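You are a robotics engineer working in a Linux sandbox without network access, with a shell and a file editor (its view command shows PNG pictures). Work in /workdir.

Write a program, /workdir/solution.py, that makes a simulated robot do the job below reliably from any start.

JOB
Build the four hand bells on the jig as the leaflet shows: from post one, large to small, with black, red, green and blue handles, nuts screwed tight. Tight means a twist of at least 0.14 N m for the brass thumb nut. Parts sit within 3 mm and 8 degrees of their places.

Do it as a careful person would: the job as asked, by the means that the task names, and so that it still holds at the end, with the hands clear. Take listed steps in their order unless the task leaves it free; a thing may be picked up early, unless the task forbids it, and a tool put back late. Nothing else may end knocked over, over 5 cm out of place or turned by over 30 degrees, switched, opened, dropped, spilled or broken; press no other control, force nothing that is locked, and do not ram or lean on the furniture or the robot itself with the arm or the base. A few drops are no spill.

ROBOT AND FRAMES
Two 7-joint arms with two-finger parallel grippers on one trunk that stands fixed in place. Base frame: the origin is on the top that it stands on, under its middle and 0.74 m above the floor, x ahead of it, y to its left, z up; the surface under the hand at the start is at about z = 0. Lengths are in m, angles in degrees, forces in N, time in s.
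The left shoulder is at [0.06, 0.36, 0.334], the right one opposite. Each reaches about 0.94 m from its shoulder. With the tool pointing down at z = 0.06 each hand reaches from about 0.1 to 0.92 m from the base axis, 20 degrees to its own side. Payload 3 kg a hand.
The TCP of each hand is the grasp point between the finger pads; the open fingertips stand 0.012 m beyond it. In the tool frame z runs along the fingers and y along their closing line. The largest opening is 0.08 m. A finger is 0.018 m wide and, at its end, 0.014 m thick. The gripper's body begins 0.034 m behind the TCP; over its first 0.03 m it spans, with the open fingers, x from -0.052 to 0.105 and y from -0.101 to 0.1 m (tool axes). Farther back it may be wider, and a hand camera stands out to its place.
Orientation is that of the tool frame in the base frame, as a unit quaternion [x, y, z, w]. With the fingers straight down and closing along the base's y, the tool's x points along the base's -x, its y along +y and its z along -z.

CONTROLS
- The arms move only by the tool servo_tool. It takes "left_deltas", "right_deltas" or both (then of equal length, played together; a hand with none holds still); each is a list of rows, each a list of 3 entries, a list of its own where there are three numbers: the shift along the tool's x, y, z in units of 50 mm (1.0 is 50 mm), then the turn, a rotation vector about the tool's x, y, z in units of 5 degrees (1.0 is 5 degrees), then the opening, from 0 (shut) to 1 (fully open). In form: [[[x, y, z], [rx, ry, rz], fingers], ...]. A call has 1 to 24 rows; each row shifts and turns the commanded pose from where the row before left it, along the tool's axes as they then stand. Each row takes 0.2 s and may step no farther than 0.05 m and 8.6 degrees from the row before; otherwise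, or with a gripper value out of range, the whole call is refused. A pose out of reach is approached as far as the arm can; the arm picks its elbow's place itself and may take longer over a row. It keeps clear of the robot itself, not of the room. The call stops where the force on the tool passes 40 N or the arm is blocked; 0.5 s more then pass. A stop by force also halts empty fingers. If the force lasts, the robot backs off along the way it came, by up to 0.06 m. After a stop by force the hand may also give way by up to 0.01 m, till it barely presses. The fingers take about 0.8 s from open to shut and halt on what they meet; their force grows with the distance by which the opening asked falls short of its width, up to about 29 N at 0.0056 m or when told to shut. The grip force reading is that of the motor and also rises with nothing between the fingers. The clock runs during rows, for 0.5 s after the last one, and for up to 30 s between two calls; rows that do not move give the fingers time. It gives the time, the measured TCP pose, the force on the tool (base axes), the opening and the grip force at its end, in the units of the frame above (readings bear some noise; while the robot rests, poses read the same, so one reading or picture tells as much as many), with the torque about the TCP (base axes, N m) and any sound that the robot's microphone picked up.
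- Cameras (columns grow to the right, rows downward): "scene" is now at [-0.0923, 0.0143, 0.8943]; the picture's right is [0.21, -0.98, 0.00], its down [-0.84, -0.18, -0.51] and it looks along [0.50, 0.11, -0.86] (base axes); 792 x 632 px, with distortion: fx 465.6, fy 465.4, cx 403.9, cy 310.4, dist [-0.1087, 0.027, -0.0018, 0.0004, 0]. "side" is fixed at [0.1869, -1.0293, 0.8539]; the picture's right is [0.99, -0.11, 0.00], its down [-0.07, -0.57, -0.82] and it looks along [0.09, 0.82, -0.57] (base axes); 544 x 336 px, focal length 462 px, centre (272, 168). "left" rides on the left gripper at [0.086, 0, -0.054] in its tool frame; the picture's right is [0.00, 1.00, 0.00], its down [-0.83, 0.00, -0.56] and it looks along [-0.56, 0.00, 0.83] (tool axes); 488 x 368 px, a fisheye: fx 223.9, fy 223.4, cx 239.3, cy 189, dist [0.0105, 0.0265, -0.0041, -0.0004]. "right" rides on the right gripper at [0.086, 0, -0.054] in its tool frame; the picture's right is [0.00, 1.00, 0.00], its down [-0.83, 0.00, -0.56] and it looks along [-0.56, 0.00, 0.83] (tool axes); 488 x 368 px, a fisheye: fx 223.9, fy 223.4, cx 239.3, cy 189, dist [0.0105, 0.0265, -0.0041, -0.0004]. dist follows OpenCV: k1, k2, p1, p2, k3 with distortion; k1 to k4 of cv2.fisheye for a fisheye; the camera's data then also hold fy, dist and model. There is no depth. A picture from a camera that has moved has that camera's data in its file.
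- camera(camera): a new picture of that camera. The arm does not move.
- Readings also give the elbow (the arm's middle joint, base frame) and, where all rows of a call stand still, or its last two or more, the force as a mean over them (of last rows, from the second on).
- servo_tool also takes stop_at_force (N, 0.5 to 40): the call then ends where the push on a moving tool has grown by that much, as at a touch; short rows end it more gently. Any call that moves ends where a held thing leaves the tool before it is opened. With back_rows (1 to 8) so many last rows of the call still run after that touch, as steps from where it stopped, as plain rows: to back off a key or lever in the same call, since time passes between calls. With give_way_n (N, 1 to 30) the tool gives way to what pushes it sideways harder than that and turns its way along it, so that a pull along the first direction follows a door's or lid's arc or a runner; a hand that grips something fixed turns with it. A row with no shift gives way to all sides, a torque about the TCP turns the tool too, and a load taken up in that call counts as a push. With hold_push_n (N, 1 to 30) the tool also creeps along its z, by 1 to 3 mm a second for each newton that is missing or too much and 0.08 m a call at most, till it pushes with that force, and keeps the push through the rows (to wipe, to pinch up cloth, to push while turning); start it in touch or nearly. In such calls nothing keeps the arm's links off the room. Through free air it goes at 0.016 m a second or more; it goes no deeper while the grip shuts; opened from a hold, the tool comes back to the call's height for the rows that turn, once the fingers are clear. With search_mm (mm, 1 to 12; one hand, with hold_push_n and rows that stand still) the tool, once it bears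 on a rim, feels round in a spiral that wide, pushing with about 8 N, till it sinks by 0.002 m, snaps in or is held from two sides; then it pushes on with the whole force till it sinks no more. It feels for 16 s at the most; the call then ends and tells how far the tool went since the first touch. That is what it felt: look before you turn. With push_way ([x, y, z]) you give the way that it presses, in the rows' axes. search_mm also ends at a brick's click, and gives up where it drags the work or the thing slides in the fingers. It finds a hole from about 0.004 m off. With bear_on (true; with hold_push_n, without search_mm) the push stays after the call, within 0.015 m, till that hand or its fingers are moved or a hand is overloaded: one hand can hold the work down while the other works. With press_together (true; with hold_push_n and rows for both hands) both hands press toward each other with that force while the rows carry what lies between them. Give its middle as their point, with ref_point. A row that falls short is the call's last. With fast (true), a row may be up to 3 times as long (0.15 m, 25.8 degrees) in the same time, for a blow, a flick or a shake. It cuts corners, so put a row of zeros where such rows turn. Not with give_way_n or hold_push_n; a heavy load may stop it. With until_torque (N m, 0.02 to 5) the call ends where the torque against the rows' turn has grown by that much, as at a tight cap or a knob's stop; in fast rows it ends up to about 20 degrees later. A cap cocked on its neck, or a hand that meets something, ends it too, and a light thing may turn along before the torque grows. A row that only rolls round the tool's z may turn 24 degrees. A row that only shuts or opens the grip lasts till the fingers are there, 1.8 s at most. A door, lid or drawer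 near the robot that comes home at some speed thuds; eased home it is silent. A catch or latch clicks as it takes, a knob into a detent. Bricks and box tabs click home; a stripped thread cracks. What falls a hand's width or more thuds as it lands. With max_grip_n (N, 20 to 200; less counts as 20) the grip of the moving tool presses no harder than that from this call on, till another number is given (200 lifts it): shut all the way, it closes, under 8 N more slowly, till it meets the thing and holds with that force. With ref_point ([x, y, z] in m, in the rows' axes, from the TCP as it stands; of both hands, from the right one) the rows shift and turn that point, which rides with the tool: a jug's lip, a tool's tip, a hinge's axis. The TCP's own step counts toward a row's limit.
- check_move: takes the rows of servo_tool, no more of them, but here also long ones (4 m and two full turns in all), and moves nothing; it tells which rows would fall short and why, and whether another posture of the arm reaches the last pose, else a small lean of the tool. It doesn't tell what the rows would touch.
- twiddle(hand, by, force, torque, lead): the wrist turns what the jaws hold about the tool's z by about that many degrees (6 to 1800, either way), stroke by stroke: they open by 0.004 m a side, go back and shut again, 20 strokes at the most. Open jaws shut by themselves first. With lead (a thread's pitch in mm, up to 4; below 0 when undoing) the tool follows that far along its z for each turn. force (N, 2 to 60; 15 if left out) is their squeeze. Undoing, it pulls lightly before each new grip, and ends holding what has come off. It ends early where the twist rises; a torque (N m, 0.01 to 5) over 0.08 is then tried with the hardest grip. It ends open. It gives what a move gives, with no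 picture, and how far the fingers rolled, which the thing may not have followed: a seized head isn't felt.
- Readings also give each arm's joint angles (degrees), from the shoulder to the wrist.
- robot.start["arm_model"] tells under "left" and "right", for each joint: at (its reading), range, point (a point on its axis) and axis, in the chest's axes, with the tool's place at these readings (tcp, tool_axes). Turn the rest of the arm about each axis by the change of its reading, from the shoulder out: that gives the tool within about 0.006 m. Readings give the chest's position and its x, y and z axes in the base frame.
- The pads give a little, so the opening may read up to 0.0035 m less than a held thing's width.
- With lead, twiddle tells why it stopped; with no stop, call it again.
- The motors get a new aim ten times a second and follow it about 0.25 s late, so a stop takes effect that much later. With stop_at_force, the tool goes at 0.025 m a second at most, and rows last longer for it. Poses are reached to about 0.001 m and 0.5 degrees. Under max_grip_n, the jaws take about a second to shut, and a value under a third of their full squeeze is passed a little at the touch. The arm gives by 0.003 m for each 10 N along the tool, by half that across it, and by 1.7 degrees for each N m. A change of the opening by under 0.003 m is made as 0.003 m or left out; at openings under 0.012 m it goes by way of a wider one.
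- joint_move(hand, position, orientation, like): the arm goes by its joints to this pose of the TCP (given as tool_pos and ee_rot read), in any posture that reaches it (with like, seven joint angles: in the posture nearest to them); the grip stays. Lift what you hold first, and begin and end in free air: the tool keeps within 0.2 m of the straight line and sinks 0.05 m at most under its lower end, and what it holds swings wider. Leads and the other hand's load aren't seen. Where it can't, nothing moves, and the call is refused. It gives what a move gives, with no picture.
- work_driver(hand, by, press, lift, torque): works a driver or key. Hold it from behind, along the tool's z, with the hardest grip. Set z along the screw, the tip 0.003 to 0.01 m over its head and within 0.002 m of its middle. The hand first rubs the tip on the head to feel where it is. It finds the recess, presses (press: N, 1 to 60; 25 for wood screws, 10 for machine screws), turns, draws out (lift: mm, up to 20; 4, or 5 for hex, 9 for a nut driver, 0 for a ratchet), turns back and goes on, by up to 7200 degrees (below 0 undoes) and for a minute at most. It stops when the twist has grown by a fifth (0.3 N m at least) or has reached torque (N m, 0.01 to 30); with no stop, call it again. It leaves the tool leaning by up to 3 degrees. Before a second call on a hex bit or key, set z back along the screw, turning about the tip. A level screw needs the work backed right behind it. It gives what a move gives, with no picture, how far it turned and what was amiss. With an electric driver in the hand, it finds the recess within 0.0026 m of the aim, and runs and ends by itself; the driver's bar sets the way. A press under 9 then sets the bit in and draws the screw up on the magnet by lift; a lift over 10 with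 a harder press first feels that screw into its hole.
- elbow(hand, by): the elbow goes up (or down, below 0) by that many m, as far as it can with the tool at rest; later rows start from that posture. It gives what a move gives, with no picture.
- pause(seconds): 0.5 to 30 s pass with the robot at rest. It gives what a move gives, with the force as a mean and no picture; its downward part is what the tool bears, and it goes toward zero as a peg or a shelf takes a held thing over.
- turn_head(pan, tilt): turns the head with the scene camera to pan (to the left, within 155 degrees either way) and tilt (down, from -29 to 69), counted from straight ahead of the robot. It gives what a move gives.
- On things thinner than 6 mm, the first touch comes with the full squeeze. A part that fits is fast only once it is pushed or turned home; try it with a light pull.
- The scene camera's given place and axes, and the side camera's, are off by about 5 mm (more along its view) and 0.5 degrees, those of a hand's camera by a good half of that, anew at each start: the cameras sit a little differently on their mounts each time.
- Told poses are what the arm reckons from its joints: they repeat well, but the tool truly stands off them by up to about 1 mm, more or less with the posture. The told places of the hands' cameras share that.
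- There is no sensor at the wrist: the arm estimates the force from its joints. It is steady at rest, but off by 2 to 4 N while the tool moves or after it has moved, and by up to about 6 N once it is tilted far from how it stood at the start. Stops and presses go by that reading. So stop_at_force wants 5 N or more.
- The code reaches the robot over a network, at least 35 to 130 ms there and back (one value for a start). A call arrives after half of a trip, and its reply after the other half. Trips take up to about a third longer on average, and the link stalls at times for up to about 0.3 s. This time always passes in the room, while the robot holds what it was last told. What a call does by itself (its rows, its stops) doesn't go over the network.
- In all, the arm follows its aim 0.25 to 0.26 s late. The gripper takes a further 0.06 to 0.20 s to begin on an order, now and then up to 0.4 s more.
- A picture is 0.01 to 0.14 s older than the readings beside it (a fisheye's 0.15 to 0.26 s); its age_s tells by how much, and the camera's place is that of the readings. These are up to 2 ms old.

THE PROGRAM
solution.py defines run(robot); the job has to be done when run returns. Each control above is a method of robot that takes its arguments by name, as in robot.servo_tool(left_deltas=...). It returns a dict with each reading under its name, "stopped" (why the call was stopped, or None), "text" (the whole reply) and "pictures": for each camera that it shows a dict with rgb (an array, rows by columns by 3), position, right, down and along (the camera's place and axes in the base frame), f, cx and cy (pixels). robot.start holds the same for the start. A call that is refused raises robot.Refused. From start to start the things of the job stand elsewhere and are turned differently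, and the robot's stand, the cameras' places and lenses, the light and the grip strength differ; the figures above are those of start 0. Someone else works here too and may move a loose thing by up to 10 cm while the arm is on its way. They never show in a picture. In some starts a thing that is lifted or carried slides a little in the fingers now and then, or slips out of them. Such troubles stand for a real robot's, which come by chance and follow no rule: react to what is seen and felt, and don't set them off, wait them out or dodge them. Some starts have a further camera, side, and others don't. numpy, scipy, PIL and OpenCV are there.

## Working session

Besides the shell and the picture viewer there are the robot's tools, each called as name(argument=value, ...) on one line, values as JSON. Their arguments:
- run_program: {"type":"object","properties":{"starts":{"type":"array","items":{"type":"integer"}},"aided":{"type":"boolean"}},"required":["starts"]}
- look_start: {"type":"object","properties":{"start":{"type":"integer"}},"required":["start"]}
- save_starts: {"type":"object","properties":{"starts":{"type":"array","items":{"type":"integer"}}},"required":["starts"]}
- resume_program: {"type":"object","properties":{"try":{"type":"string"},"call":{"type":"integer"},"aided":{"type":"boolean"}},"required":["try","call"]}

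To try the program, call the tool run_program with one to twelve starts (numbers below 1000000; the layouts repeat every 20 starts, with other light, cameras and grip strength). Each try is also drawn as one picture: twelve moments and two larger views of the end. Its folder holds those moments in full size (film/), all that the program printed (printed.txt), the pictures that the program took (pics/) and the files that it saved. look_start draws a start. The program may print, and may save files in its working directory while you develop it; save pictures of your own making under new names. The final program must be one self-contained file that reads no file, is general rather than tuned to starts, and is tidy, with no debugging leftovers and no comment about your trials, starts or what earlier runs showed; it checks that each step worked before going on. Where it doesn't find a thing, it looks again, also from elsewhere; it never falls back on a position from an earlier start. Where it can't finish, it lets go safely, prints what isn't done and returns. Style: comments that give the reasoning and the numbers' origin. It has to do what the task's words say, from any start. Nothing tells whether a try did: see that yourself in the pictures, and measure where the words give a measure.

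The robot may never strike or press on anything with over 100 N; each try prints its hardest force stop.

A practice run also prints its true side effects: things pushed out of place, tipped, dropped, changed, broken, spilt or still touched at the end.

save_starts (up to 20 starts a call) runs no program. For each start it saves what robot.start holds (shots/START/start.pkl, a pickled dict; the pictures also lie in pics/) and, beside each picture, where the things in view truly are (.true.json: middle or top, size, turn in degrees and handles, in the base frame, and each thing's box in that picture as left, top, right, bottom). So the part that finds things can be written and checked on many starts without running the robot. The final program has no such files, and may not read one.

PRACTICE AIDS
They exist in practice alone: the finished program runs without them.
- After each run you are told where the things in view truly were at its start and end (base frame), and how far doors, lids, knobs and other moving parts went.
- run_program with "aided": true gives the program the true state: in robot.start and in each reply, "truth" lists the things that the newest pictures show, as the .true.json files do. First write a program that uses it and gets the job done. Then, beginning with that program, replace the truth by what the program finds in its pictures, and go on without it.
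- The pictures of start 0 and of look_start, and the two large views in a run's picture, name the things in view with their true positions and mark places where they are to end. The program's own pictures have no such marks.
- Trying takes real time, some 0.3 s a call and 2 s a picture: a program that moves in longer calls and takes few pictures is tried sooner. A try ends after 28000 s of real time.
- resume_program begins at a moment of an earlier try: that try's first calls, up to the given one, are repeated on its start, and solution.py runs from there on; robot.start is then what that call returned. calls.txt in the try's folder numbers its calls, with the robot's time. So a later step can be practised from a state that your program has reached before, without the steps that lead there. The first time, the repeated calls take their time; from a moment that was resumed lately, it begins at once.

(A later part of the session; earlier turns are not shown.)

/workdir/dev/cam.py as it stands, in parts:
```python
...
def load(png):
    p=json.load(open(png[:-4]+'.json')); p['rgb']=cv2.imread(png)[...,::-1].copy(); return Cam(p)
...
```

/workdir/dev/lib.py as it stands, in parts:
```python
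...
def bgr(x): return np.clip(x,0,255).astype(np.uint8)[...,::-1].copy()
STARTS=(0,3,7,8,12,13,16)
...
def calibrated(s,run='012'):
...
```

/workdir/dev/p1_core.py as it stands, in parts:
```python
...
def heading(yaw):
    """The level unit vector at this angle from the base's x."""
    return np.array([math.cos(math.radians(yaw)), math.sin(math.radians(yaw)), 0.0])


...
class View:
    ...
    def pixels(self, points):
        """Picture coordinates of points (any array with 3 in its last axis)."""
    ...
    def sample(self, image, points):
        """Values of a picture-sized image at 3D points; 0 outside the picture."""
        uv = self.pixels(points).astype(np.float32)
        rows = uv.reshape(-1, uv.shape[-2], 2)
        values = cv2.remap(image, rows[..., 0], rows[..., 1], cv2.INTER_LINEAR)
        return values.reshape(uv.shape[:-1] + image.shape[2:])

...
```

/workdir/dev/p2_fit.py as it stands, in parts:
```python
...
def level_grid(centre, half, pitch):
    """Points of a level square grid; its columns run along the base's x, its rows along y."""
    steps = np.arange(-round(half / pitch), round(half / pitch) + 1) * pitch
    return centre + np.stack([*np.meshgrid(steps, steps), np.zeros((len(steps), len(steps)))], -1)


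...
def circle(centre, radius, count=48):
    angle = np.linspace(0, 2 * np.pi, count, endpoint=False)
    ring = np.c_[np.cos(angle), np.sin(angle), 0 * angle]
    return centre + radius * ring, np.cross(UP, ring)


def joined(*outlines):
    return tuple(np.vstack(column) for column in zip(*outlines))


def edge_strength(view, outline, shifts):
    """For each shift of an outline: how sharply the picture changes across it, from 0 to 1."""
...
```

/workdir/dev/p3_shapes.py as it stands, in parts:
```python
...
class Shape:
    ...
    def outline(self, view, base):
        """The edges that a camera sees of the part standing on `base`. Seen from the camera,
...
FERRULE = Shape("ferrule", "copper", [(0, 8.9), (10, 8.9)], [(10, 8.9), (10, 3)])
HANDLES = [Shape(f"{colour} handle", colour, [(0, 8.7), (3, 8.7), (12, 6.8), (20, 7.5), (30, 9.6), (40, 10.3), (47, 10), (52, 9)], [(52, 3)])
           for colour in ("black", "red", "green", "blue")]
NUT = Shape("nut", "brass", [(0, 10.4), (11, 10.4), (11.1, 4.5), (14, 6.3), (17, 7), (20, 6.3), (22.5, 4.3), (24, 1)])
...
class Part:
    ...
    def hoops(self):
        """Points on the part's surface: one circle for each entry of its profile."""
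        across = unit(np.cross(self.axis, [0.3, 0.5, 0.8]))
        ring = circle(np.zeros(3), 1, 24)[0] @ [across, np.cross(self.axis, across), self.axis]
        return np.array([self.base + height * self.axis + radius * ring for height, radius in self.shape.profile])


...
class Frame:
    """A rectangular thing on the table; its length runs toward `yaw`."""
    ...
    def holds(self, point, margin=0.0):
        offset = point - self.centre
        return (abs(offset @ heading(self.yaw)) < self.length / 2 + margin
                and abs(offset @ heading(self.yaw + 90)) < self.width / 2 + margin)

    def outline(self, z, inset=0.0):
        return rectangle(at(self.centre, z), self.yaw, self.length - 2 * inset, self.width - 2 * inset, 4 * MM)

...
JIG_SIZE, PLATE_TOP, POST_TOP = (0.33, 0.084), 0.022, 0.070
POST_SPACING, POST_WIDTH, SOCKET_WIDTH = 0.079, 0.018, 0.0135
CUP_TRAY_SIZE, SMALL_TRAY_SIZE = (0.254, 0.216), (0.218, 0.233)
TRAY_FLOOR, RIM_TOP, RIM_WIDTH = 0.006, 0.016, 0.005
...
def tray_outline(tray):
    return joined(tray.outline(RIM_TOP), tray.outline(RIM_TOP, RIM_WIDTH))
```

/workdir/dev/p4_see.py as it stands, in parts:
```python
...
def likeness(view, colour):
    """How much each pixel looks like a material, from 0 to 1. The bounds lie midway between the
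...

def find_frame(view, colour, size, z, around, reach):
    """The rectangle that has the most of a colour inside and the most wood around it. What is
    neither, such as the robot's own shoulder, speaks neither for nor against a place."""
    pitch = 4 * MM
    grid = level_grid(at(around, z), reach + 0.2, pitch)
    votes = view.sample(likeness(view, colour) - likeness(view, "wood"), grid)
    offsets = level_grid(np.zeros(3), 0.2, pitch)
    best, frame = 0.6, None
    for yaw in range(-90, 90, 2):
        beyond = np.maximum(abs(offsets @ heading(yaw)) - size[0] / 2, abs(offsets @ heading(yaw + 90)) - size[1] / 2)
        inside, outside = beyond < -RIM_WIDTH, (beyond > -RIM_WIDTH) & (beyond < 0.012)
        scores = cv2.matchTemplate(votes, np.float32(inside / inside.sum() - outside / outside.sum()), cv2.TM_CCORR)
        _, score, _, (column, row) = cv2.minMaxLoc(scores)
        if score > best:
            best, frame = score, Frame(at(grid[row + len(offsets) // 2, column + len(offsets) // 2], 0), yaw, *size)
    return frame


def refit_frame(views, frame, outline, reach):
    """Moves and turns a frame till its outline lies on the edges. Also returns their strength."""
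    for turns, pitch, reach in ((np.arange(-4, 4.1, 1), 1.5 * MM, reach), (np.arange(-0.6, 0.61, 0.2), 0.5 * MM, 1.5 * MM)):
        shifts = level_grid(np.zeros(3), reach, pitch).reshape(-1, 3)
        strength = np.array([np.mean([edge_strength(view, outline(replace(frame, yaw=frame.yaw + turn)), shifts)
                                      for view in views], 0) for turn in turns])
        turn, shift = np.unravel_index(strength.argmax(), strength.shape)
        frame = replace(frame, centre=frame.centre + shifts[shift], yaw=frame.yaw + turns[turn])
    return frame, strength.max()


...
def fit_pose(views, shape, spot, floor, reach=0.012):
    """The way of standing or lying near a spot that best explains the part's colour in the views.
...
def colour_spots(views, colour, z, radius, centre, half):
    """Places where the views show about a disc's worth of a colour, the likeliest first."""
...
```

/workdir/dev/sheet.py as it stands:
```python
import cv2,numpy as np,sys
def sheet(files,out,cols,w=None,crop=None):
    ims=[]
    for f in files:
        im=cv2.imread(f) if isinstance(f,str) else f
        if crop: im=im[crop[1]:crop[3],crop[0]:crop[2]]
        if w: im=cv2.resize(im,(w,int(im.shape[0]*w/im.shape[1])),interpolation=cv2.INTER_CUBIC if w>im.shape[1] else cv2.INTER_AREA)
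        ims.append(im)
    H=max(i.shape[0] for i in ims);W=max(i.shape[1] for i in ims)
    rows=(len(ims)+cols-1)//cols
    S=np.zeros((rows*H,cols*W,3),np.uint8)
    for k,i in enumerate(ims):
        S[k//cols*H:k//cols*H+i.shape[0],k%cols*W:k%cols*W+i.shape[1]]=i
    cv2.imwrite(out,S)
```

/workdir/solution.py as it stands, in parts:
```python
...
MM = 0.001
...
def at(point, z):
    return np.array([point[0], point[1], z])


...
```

```bash
cd /workdir/dev; sed -i 's/best, frame = 0.6, None/best, frame = 0.3, None/' p4_see.py; sed -i 's/^    return frame$/    return frame/' p4_see.py; cat > t2.py <<'E'
from lib import *
import pickle
src=open('p4_see.py').read().replace('    return frame\n','    print(round(best,2),end=" ");return frame\n',1);exec(src)
F={}
for s in STARTS:
    V,T,A=calibrated(s)
    out=[]
    for c,size,tags in(('jig',JIG_SIZE,('digit0','digit1')),('felt',CUP_TRAY_SIZE,('cups0','cups1')),('card',SMALL_TRAY_SIZE,('tray0','tray1'))):
        f=find_frame(V['scene'],c,size,PLATE_TOP if c=='jig' else TRAY_FLOOR,np.array([0.35,0.15,0]),0.55)
        if f is None: out.append(c+' none');continue
        g=f if c=='jig' else find_frame(V[tags[0]],c,size,TRAY_FLOOR,f.centre,0.06)
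        if g is None: out.append(c+' none2');continue
        h,e=refit_frame([V[t] for t in tags],g,jig_outline if c=='jig' else tray_outline,0.012)
        F[s,c]=(h.centre,h.yaw)
        out.append(f"{c} {f.centre[:2]*1000} {f.yaw} > {h.centre[:2]*1000} {h.yaw:.1f} e{e:.2f}")
    print(s,' | '.join(out))
pickle.dump(F,open('frames.pkl','wb'))
print({k:v[0]['size'] for k,v in T.items()})
E
python t2.py
```

```text
1.21 0.75 0.3 1.65 1.53 0 jig [302. 186.] -90 > [295.5 190.5] -89.8 e0.57 | felt none2 | card [ 334. -126.] 0 > [ 323.  -127.5] 0.0 e0.54
1.08 0.76 0.3 1.53 1.5 3 jig [274. 182.] -90 > [274. 179.] -90.6 e0.57 | felt none2 | card [ 330. -118.] 0 > [ 326. -122.] 0.0 e0.48
1.2 0.75 0.3 1.62 1.55 7 jig [290. 186.] -90 > [295.  190.5] -89.8 e0.56 | felt none2 | card [ 322. -126.] 0 > [ 327. -126.] 0.2 e0.50
1.17 0.87 1.18 1.62 1.47 8 jig [230.  90.] -74 > [233.  95.] -75.0 e0.54 | felt [338. 390.] 0 > [332.5 394. ] 0.2 e0.60 | card [ 330. -226.] 0 > [ 325. -227.] 0.0 e0.46
1.15 0.71 0.3 1.63 1.6 12 jig [302. 194.] -90 > [295. 189.] -89.8 e0.54 | felt none2 | card [ 338. -122.] 0 > [ 327.5 -123. ] 0.0 e0.51
1.33 0.84 1.15 1.58 1.63 13 jig [210. 102.] 58 > [211.  97.] 57.6 e0.56 | felt [334. 398.] 0 > [329. 392.] -1.0 e0.59 | card [ 322. -214.] 0 > [ 327.5 -225.5] 0.0 e0.45
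1.19 0.84 1.2 1.63 1.59 16 jig [222.  98.] -50 > [214.  102.5] -50.4 e0.56 | felt [346. 394.] 2 > [334.  393.5] 0.0 e0.56 | card [ 342. -226.] 0 > [ 327.5 -228. ] -0.2 e0.48
{'hand bell jig': [0.33, 0.084, 0.07], 'clapper rod': [0.021, 0.021, 0.09], 'bell cup': [0.058, 0.06, 0.049], 'copper ferrule': [0.018, 0.018, 0.01], 'black bell handle': [0.02, 0.02, 0.052], 'red bell handle': [0.02, 0.02, 0.052], 'green bell handle': [0.02, 0.02, 0.052]}
```

```bash
cd /workdir/dev; python - <<'E'
s=open('p4_see.py').read()
s=s.replace('''        inside, outside = beyond < -RIM_WIDTH, (beyond > -RIM_WIDTH) & (beyond < 0.012)
        scores = cv2.matchTemplate(votes, np.float32(inside / inside.sum() - outside / outside.sum()), cv2.TM_CCORR)
        _, score, _, (column, row) = cv2.minMaxLoc(scores)
''','''        inside, outside = (cv2.matchTemplate(votes, np.float32(mask / mask.sum()), cv2.TM_CCORR)
                           for mask in (beyond < -RIM_WIDTH, (beyond > -RIM_WIDTH) & (beyond < 0.012)))
        _, score, _, (column, row) = cv2.minMaxLoc(inside * (1 - outside))
''')
open('p4_see.py','w').write(s)
E
python t2.py; cat > t3.py <<'E'
from lib import *
import pickle
F=pickle.load(open('frames.pkl','rb'))
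ims=[]
for s in (0,13):
    V,T,A=calibrated(s)
    for c,size,tags in(('card',SMALL_TRAY_SIZE,('tray0','digit1')),('felt',CUP_TRAY_SIZE,('cups0','cups1'))):
        f=Frame(*F[s,c],*size)
        for t in tags[:1]:
            v=V[t];k=3
            im=cv2.resize(bgr(v.rgb),None,fx=k,fy=k,interpolation=cv2.INTER_CUBIC)
            uv=v.pixels(tray_outline(f)[0])
            for u in uv: cv2.circle(im,tuple(((u+.5)*k-.5).round().astype(int)),1,(0,0,255),-1)
            m=(uv.mean(0)*k).astype(int)
            ims.append(im[max(0,m[1]-380):m[1]+380,max(0,m[0]-380):m[0]+380])
sheet(ims,'a.png',2)
E
python t3.py
```

```text
1.2 0.3 1.35 1.37 0 jig [302. 186.] -90 > [295.5 190.5] -89.8 e0.57 | felt none | card [ 334. -126.] 0 > [ 323.  -127.5] 0.0 e0.54
1.07 0.3 1.28 1.31 3 jig [274. 182.] -90 > [274. 179.] -90.6 e0.57 | felt none | card [ 330. -118.] 0 > [ 326. -122.] 0.0 e0.48
1.19 0.3 1.29 1.37 7 jig [290. 186.] -90 > [295.  190.5] -89.8 e0.56 | felt none | card [ 322. -126.] 0 > [ 327. -126.] 0.2 e0.50
1.16 0.35 0.84 1.31 1.29 8 jig [230.  90.] -74 > [233.  95.] -75.0 e0.54 | felt [338. 390.] 0 > [332.5 394. ] 0.2 e0.60 | card [ 330. -226.] 0 > [ 325. -227.] 0.0 e0.46
1.14 0.3 1.41 1.44 12 jig [302. 194.] -90 > [295. 189.] -89.8 e0.54 | felt none | card [ 338. -122.] 0 > [ 327.5 -123. ] 0.0 e0.51
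1.29 0.33 0.84 1.29 1.44 13 jig [210. 102.] 58 > [211.  97.] 57.6 e0.56 | felt [330. 398.] 0 > [329. 392.] -1.0 e0.59 | card [ 322. -214.] 0 > [ 327.5 -225.5] 0.0 e0.45
1.18 0.33 0.85 1.36 1.37 16 jig [222.  98.] -50 > [214.  102.5] -50.4 e0.56 | felt [342. 394.] 0 > [334.  393.5] 0.0 e0.56 | card [ 342. -226.] 0 > [ 327.5 -228. ] -0.2 e0.48
{'hand bell jig': [0.33, 0.084, 0.07], 'clapper rod': [0.021, 0.021, 0.09], 'bell cup': [0.058, 0.06, 0.049], 'copper ferrule': [0.018, 0.018, 0.01], 'black bell handle': [0.02, 0.02, 0.052], 'red bell handle': [0.02, 0.02, 0.052], 'green bell handle': [0.02, 0.02, 0.052]}Traceback (most recent call last):
  File "/workdir/dev/t3.py", line 8, in <module>
    f=Frame(*F[s,c],*size)
             ~^^^^^
KeyError: (0, 'felt')
```

View /workdir/dev/a.png

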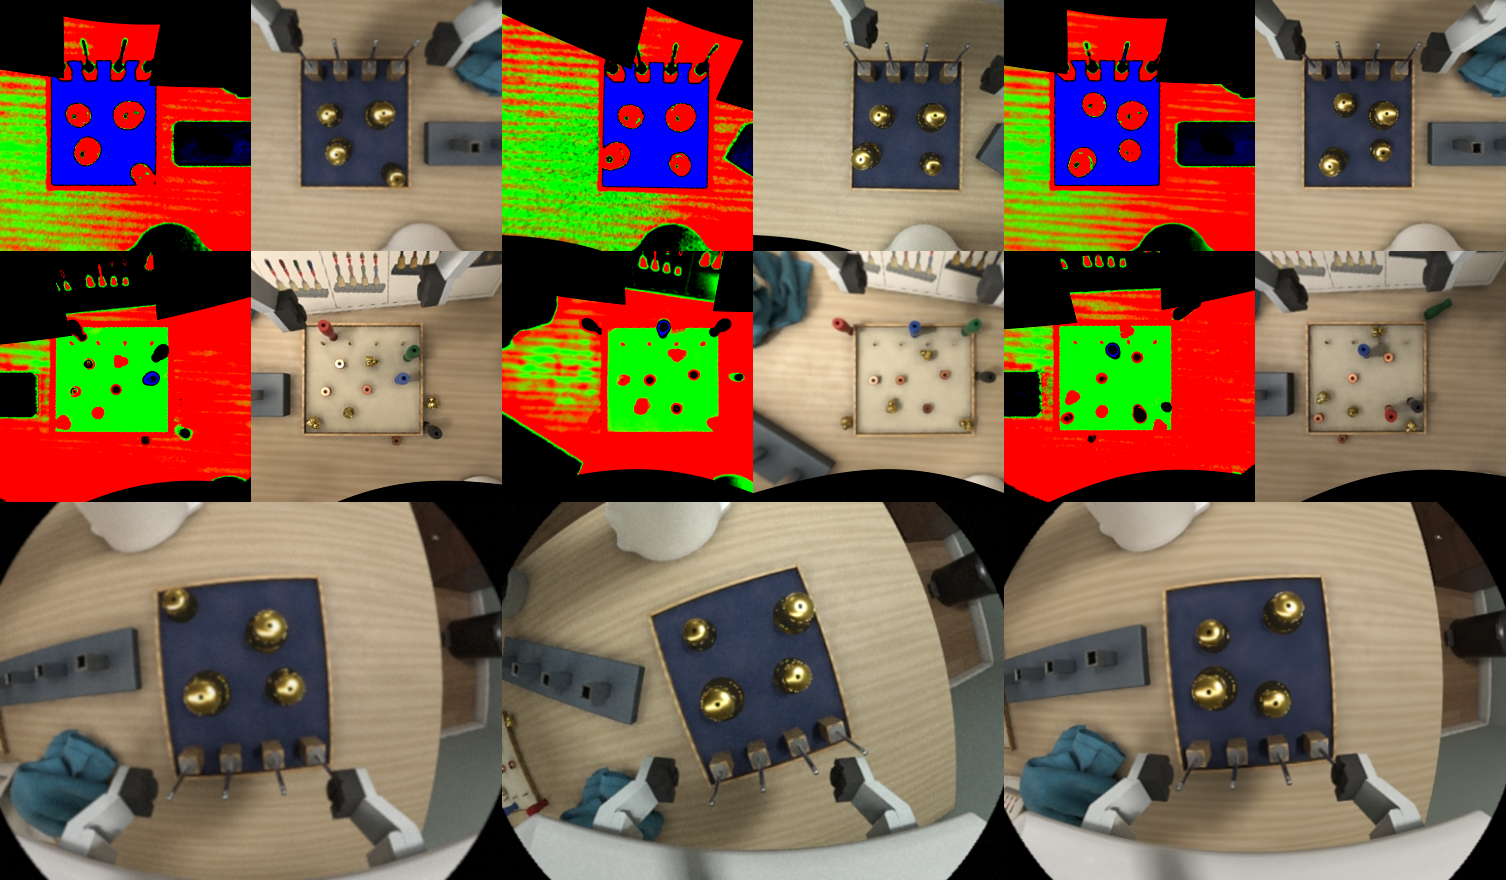

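```bash
cd /workdir/dev; python - <<'E'
s=open('p4_see.py').read()
a=s.index('def find_frame'); b=s.index('def refit_frame')
s=s[:a]+'''def find_frame(view, colour, size, z, around, reach):
    """The rectangle that has the most of a colour inside and wood around it, or None. The bar is
    low, since the robot's own shoulder can hide half of a tray from the head."""
    pitch = 4 * MM
    grid = level_grid(at(around, z), reach + 0.2, pitch)
    coloured, wooden = (view.sample(likeness(view, name), grid) for name in (colour, "wood"))
    offsets = level_grid(np.zeros(3), 0.2, pitch)
    best, frame = 0.2, None
    for yaw in range(-90, 90, 2):
        beyond = np.maximum(abs(offsets @ heading(yaw)) - size[0] / 2, abs(offsets @ heading(yaw + 90)) - size[1] / 2)
        inside, outside = (cv2.matchTemplate(image, np.float32(mask / mask.sum()), cv2.TM_CCORR) for image, mask in (
            (coloured, beyond < -RIM_WIDTH), (1 + wooden - coloured, (beyond > -RIM_WIDTH) & (beyond < 0.012))))
        _, score, _, (column, row) = cv2.minMaxLoc(inside * outside)
        if score > best:
            best, frame = score, Frame(at(grid[row + len(offsets) // 2, column + len(offsets) // 2], 0), yaw, *size)
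    return frame


'''+s[b:]
open('p4_see.py','w').write(s)
E
python t2.py | head -7; python t3.py
```

```text
1.2 0.4 0.86 1.63 1.51 0 jig [302. 186.] -90 > [295.5 190.5] -89.8 e0.57 | felt [414. 490.] 78 > [340.5 492.5] 0.0 e0.45 | card [ 334. -126.] 0 > [ 323.  -127.5] 0.0 e0.54
1.07 0.42 0.2 1.51 1.5 3 jig [274. 182.] -90 > [274. 179.] -90.6 e0.57 | felt none2 | card [ 330. -118.] 0 > [ 326. -122.] 0.0 e0.48
1.19 0.4 1.06 1.61 1.54 7 jig [290. 186.] -90 > [295.  190.5] -89.8 e0.56 | felt [398. 490.] 78 > [332.5 493. ] -0.2 e0.61 | card [ 322. -126.] 0 > [ 327. -126.] 0.2 e0.50
1.16 0.7 1.16 1.61 1.48 8 jig [230.  90.] -74 > [233.  95.] -75.0 e0.54 | felt [338. 390.] 0 > [332.5 394. ] 0.2 e0.60 | card [ 330. -226.] 0 > [ 325. -227.] 0.0 e0.46
1.14 0.38 0.9 1.64 1.61 12 jig [302. 194.] -90 > [295. 189.] -89.8 e0.54 | felt [414. 498.] 78 > [352.  483.5] 51.8 e0.22 | card [ 338. -122.] 0 > [ 327.5 -123. ] 0.0 e0.51
1.29 0.67 1.16 1.6 1.65 13 jig [210. 102.] 58 > [211.  97.] 57.6 e0.56 | felt [334. 398.] 0 > [329. 392.] -1.0 e0.59 | card [ 322. -214.] 0 > [ 327.5 -225.5] 0.0 e0.45
1.18 0.68 1.19 1.62 1.6 16 jig [222.  98.] -50 > [214.  102.5] -50.4 e0.56 | felt [346. 394.] 0 > [334.  393.5] 0.0 e0.56 | card [ 342. -226.] 0 > [ 327.5 -228. ] -0.2 e0.48
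```

View /workdir/dev/a.png

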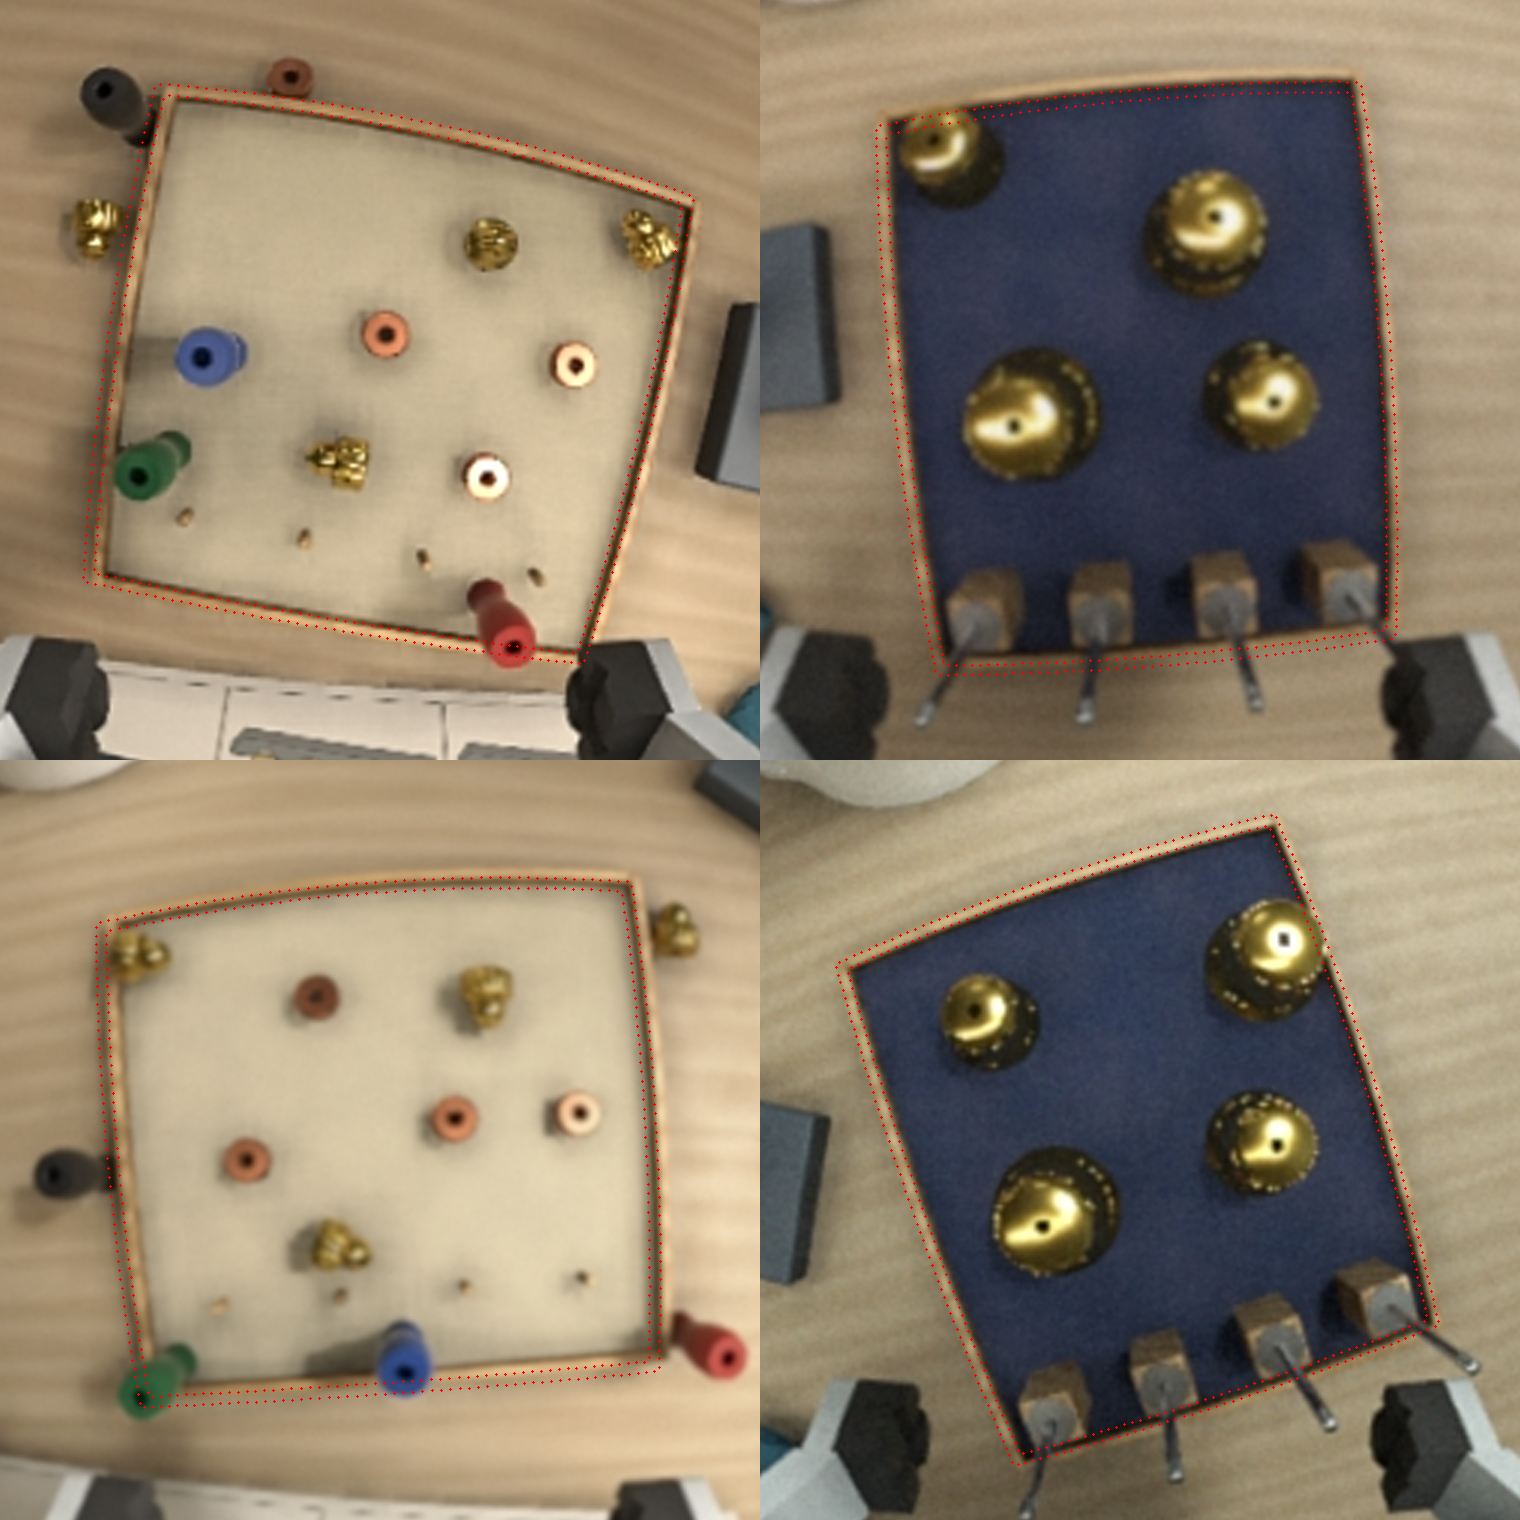

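```bash
cd /workdir/dev; cat > t3.py <<'E'
from lib import *
from scipy.optimize import minimize
for c,size,tags,c0 in(('card',SMALL_TRAY_SIZE,('tray0','tray1'),(0.325,-0.124)),('felt',CUP_TRAY_SIZE,('cups0','cups1'),(0.333,0.493))):
  for s in STARTS:
    V,T,A=calibrated(s)
    dy=-0.1 if s in(8,13,16) else 0
    extra=[t for t in V if t.startswith('nuttop')] if c=='card' else []
    def f(x):
        fr=Frame(np.array([c0[0]+x[0]*MM,c0[1]+dy+x[1]*MM,0]),x[2],size[0]-0.01+x[3]*MM,size[1]-0.01+x[4]*MM)
        o=joined(fr.outline(RIM_TOP+x[5]*MM),fr.outline(TRAY_FLOOR))
        return -np.mean([edge_strength(V[t],o,np.zeros((1,3)))[0] for t in tags])
    best=min((minimize(f,x0,method='Powell',options=dict(xtol=0.1,ftol=1e-3)) for x0 in ([0,0,0,0,0,0],[0,0,0,-3,-3,2],[0,0,0,3,3,-2])),key=lambda r:r.fun)
    print(c,s,best.x,round(best.fun,2))
E
python t3.py
```

```text
card 0 [-0.68  0.84 -0.12  2.1   1.67 -0.08] -0.66
card 3 [1.21 1.66 0.01 1.57 0.93 0.37] -0.6
card 7 [1.85 2.57 0.13 1.12 0.76 0.05] -0.62
card 8 [ 0.08  1.59 -0.07  0.99 -0.25  1.21] -0.56
card 12 [ 0.29  1.17 -0.08  2.55  2.11 -0.53] -0.7
card 13 [-1.83 -0.99  0.17  1.33  0.54  0.36] -0.47
card 16 [-0.48  0.73 -0.1   1.89  1.19  0.24] -0.56
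felt 0 [  2.75   1.05  -0.16  12.53   8.62 -10.08] -0.84
felt 3 [ 1.82  1.18 -0.2  12.78  9.35 -9.97] -0.92
felt 7 [ 2.1   1.49 -0.18 12.42  9.   -9.8 ] -0.92
felt 8 [ 2.01  2.46  0.15 12.07  9.14 -9.92] -0.93
felt 12 [ 2.51  1.75 -0.23 12.11  9.24 -9.9 ] -0.93
felt 13 [-1.37  0.57 -1.07 12.26  9.39 -9.95] -0.91
felt 16 [ 3.18  1.78  0.06 12.39  8.9  -9.83] -0.88
```

```bash
cd /workdir/dev; python - <<'E'
s=open('p3_shapes.py').read()
s=s.replace("(0.254, 0.216), (0.218, 0.233)","(0.257, 0.218), (0.220, 0.234)")
s=s.replace('''    return joined(tray.outline(RIM_TOP), tray.outline(RIM_TOP, RIM_WIDTH))''','''    """The edges of the rim's shaded inner wall; its outer edge is wood on wood and hardly shows."""
    return joined(tray.outline(RIM_TOP, RIM_WIDTH), tray.outline(TRAY_FLOOR, RIM_WIDTH))''')
open('p3_shapes.py','w').write(s)
E
cat > t2.py <<'E'
from lib import *
import pickle,time
F={}
for s in STARTS:
    V,T,A=calibrated(s)
    out=[]
    for c,size,tags in(('jig',JIG_SIZE,('digit0','digit1')),('felt',CUP_TRAY_SIZE,('cups0','cups1')),('card',SMALL_TRAY_SIZE,('tray0','tray1'))):
        f=find_frame(V['scene'],c,size,PLATE_TOP if c=='jig' else TRAY_FLOOR,np.array([0.35,0.15,0]),0.55)
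        g=f if c=='jig' else find_frame(V[tags[0]],c,size,TRAY_FLOOR,f.centre,0.15)
        h,e=refit_frame([V[t] for t in tags],g,jig_outline if c=='jig' else tray_outline,0.012)
        F[s,c]=(h.centre,h.yaw)
        out.append(f"{c} {h.centre[:2]*1000} {h.yaw:.1f} e{e:.2f}")
        if c=='felt':
            out.append(str([np.round([(np.array(t['centre'])-h.centre)@heading(h.yaw+a)*1000 for a in(0,90)],1).tolist() for t in T['clapper rod']]))
    print(s,' | '.join(out))
pickle.dump(F,open('frames.pkl','wb'))
E
python t2.py
cat > t3.py <<'E'
from lib import *
import pickle,time
F=pickle.load(open('frames.pkl','rb'))
ims=[]
for s in STARTS:
    V,T,A=calibrated(s);t0=time.time()
    tr=Frame(*F[s,'card'],*SMALL_TRAY_SIZE);vs=[V['tray0'],V['tray1']]
    k=3;im=cv2.resize(bgr(vs[0].rgb),None,fx=k,fy=k,interpolation=cv2.INTER_CUBIC)
    txt=[]
    for sh in [FERRULE,NUT,*HANDLES]:
        for z in ([0.015] if sh.height<0.03 else [0.045,0.015]):
          for p in colour_spots(vs,sh.colour,z,sh.radius,tr.centre,0.2):
            part,o=fit_pose(vs,sh,p,TRAY_FLOOR if tr.holds(p) else 0)
            if o<0.4: continue
            tt=[np.array(t['centre']) for n in T if sh.name.split()[0] in n for t in T[n]]
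            e=min([np.linalg.norm(part.middle-t) for t in tt],default=0)
            txt.append(f"{sh.name[:3]}{'U' if part.upright else 'L'}{o:.2f}"+(f"/{e*1000:.0f}" if tt else ''))
            for u in vs[0].pixels(part.hoops()[[0,len(sh.profile)//4 or -1,-1]].reshape(-1,3)): cv2.circle(im,tuple(((u+.5)*k-.5).round().astype(int)),1,(255,255,0) if o>0.6 else (255,0,255),-1)
    print(s,round(time.time()-t0,1),' '.join(txt))
    m=(vs[0].pixels(tr.centre)*k).astype(int);ims.append(im[max(0,m[1]-400):m[1]+400,max(0,m[0]-400):m[0]+400])
sheet([ims[i] for i in(0,2,3,5)],'a.png',2)
E
python t3.py
```

```text
0 jig [295.5 190.5] -89.8 e0.57 | felt [334.5 495. ] 0.2 e0.63 | [[95.8, 74.7], [95.6, 24.7], [95.4, -25.3], [95.2, -75.3]] | card [ 324.5 -123.5] -0.2 e0.65
0 1.2 ferU0.90/1 ferL0.86/4 ferL0.64/55 ferL0.43/70 nutU0.75 nutL0.77 nutL0.75 nutL0.84 blaU0.71/2 blaL0.54/279 blaL0.44/283 blaU0.66/1 blaL0.58/284 blaL0.58/284 redU0.65/2 redL0.63/37 greU0.74/1 greU0.70/1 bluU0.61 bluU0.59
3 1.2 ferL0.84/4 ferL0.51/62 ferL0.50/4 ferL0.58/4 ferL0.50/36 ferL0.51/4 nutL0.82 nutU0.69 nutU0.63 nutU0.67 blaU0.62/2 blaL0.79/220 blaL0.79/222 blaU0.45/258 blaU0.57/2 blaL0.79/219 blaL0.78/219 blaL0.45/290 blaL0.79/222 redU0.73/1 redU0.69/1 greU0.74/2 greU0.68/3 bluU0.44 bluU0.43
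7 1.2 ferL0.85/5 ferL0.79/5 ferU0.80/2 ferU0.72/2 ferL0.53/91 nutU0.71 nutL0.79 nutL0.74 nutU0.56 blaU0.63/2 blaL0.57/239 blaL0.41/262 blaU0.60/3 blaL0.57/241 blaL0.56/240 redU0.67/1 redU0.64/2 greU0.76/21 greL0.79/5 bluU0.59 bluU0.56
8 1.3 ferL0.89/4 ferL0.62/4 ferL0.50/4 ferL0.42/247 ferL0.45/50 ferL0.41/81 nutU0.73 nutL0.70 nutL0.60 nutU0.55 blaU0.66/2 blaL0.56/259 blaL0.45/278 blaL0.56/256 blaU0.47/183 blaU0.43/164 blaU0.48/186 blaU0.60/4 blaL0.58/257 blaL0.58/257 redU0.77/1 redU0.72/0 greU0.70/2 greU0.65/4 bluU0.52 bluU0.50
12 1.4 ferL0.86/4 ferU0.87/1 ferU0.85/3 ferL0.46/160 ferL0.56/84 nutU0.77 nutL0.77 nutL0.73 nutL0.64 blaU0.68/1 blaU0.42/172 blaL0.57/146 blaL0.57/145 blaU0.47/397 blaU0.47/396 blaU0.43/382 blaU0.63/2 blaU0.48/189 blaL0.57/141 blaL0.57/141 redU0.69/1 redU0.63/4 greU0.66/2 greU0.63/2 bluU0.74 bluU0.67
13 1.3 ferU0.82/2 ferU0.82/2 ferL0.82/4 ferL0.66/109 ferL0.43/243 nutL0.82 nutU0.70 nutU0.73 nutL0.71 blaU0.70/1 blaL0.59/373 blaL0.44/344 blaL0.46/200 blaU0.43/193 blaL0.52/219 blaL0.53/361 blaU0.65/2 blaL0.54/201 blaL0.68/350 blaL0.68/351 blaL0.53/219 redU0.56/3 redU0.52/4 greU0.68/2 greU0.62/1 bluU0.57 bluU0.53
16 1.2 ferU0.86/2 ferU0.85/1 ferL0.84/4 ferL0.81/5 ferL0.52/116 ferL0.70/130 ferL0.57/199 ferL0.52/110 nutL0.75 nutL0.69 nutL0.67 nutU0.59 blaU0.66/3 blaL0.57/190 blaU0.63/4 blaL0.59/189 blaL0.59/189 redU0.50/1 redU0.47/3 greU0.71/3 greU0.66/5 bluU0.62 bluU0.55Traceback (most recent call last):
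  File "/workdir/dev/t2.py", line 10, in <module>
    h,e=refit_frame([V[t] for t in tags],g,jig_outline if c=='jig' else tray_outline,0.012)
        ~~~~~~~~~~~^^^^^^^^^^^^^^^^^^^^^^^^^^^^^^^^^^^^^^^^^^^^^^^^^^^^^^^^^^^^^^^^^^^^^^^^
  File "/workdir/dev/p4_see.py", line 61, in refit_frame
    strength = np.array([np.mean([edge_strength(view, outline(replace(frame, yaw=frame.yaw + turn)), shifts)
                                                                                 ^^^^^^^^^
AttributeError: 'NoneType' object has no attribute 'yaw'
```

View /workdir/dev/a.png

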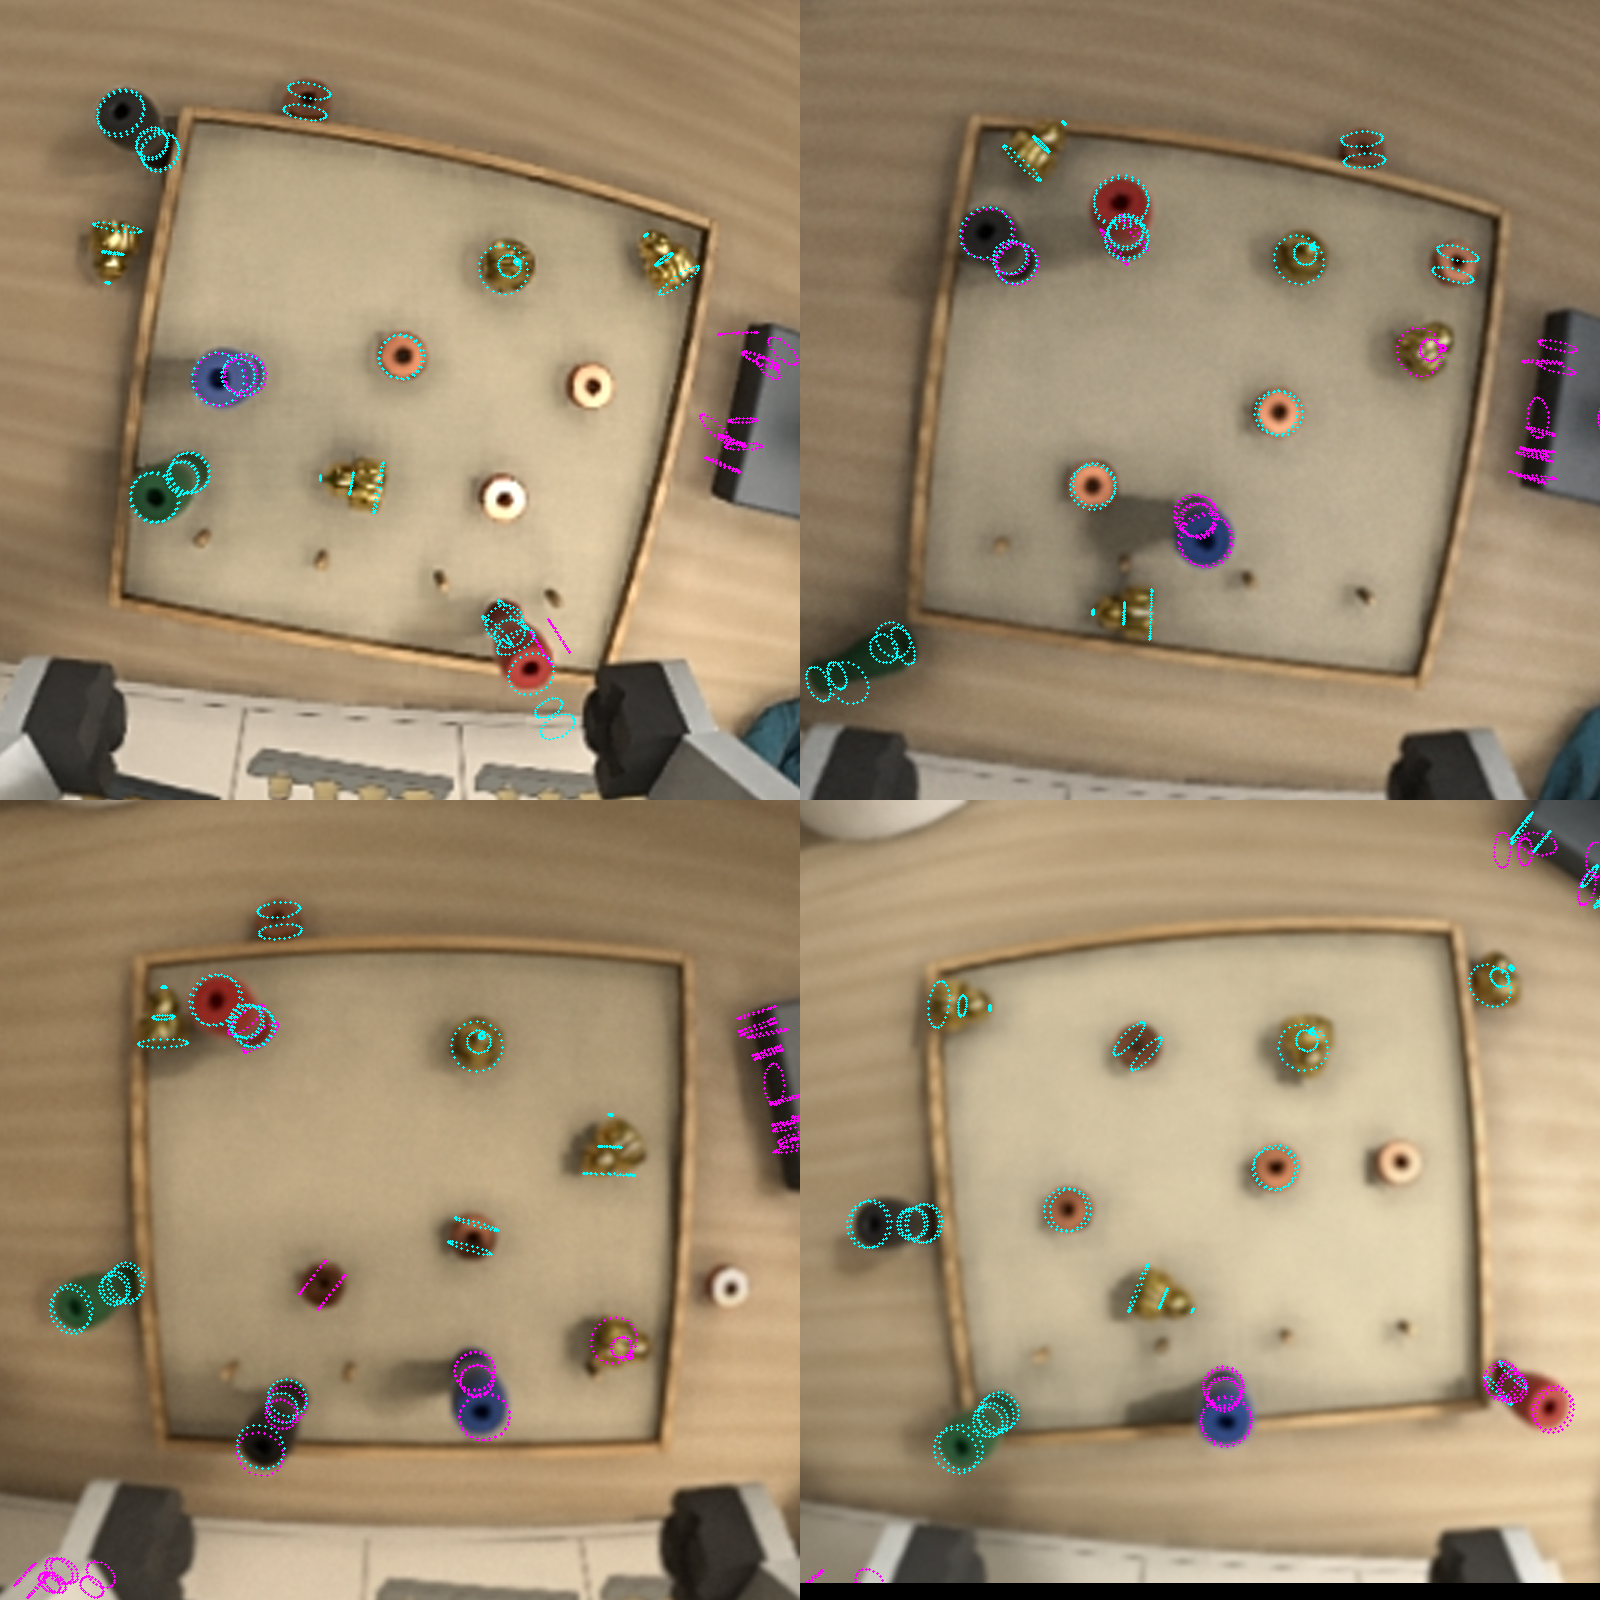

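```bash
cd /workdir/dev; cat > t3.py <<'E'
from lib import *
ims=[]
for s in (0,3,8,13,16):
    V,T,A=calibrated(s)
    for k in range(4):
        t=f'nuttop{k}'
        if t not in V: continue
        v=V[t];p=np.array(A[f'nut{k}'])
        g=level_grid(at(p,0.016),0.026,0.00028)
        ti=v.sample(v.tint,g)
        ims.append(np.hstack([bgr(v.sample(v.rgb,g)),bgr(np.dstack([128-ti[...,1]*250]*3))]))
sheet(ims,'a.png',4)
E
python t3.py
```

```text
(no output)
```

View /workdir/dev/a.png

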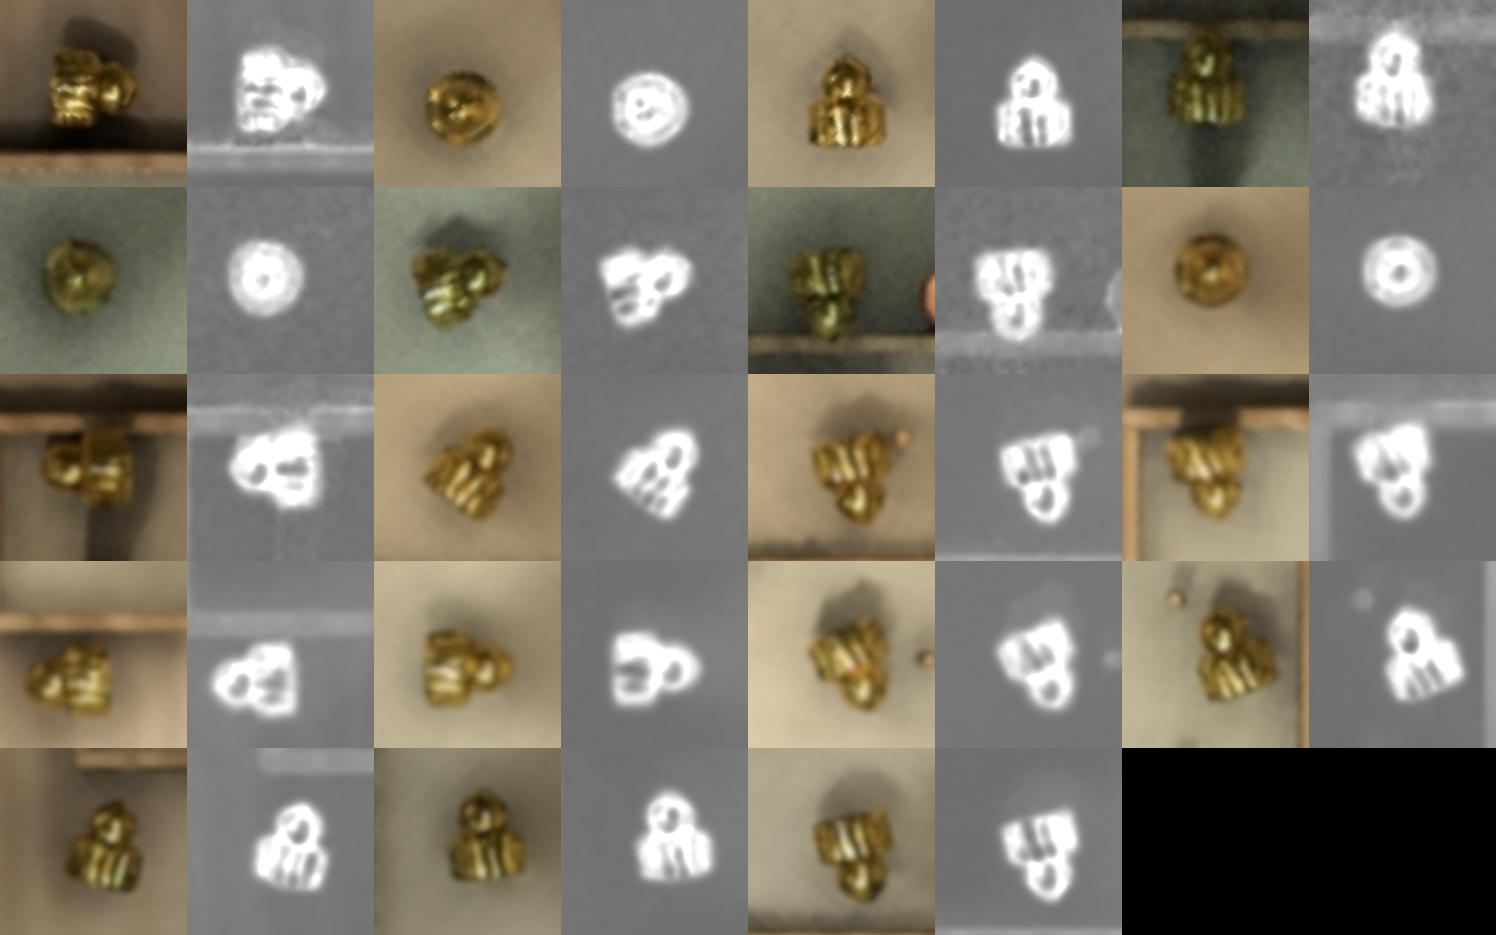

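```bash
cd /workdir/dev; cat > t3.py <<'E'
from lib import *
ims=[]
for s in (0,3,8,13):
    V,T,A=calibrated(s)
    v=V['tray0'];g=level_grid(np.array([0.325,-0.124-(0.1 if s in(8,13,16) else 0),0.016]),0.165,0.00088)
    ti=v.sample(v.tint,g)
    ims+=[bgr(v.sample(v.rgb,g)),bgr(np.dstack([128+ti[...,0]*200,128+0*ti[...,0],128+ti[...,1]*200])),bgr(255*np.dstack([v.sample(likeness(v,c),g) for c in('copper','brass','black')])),bgr(255*np.dstack([v.sample(likeness(v,c),g) for c in('red','green','blue')]))]
sheet(ims,'a.png',4)
E
python t3.py
```

```text
(no output)
```

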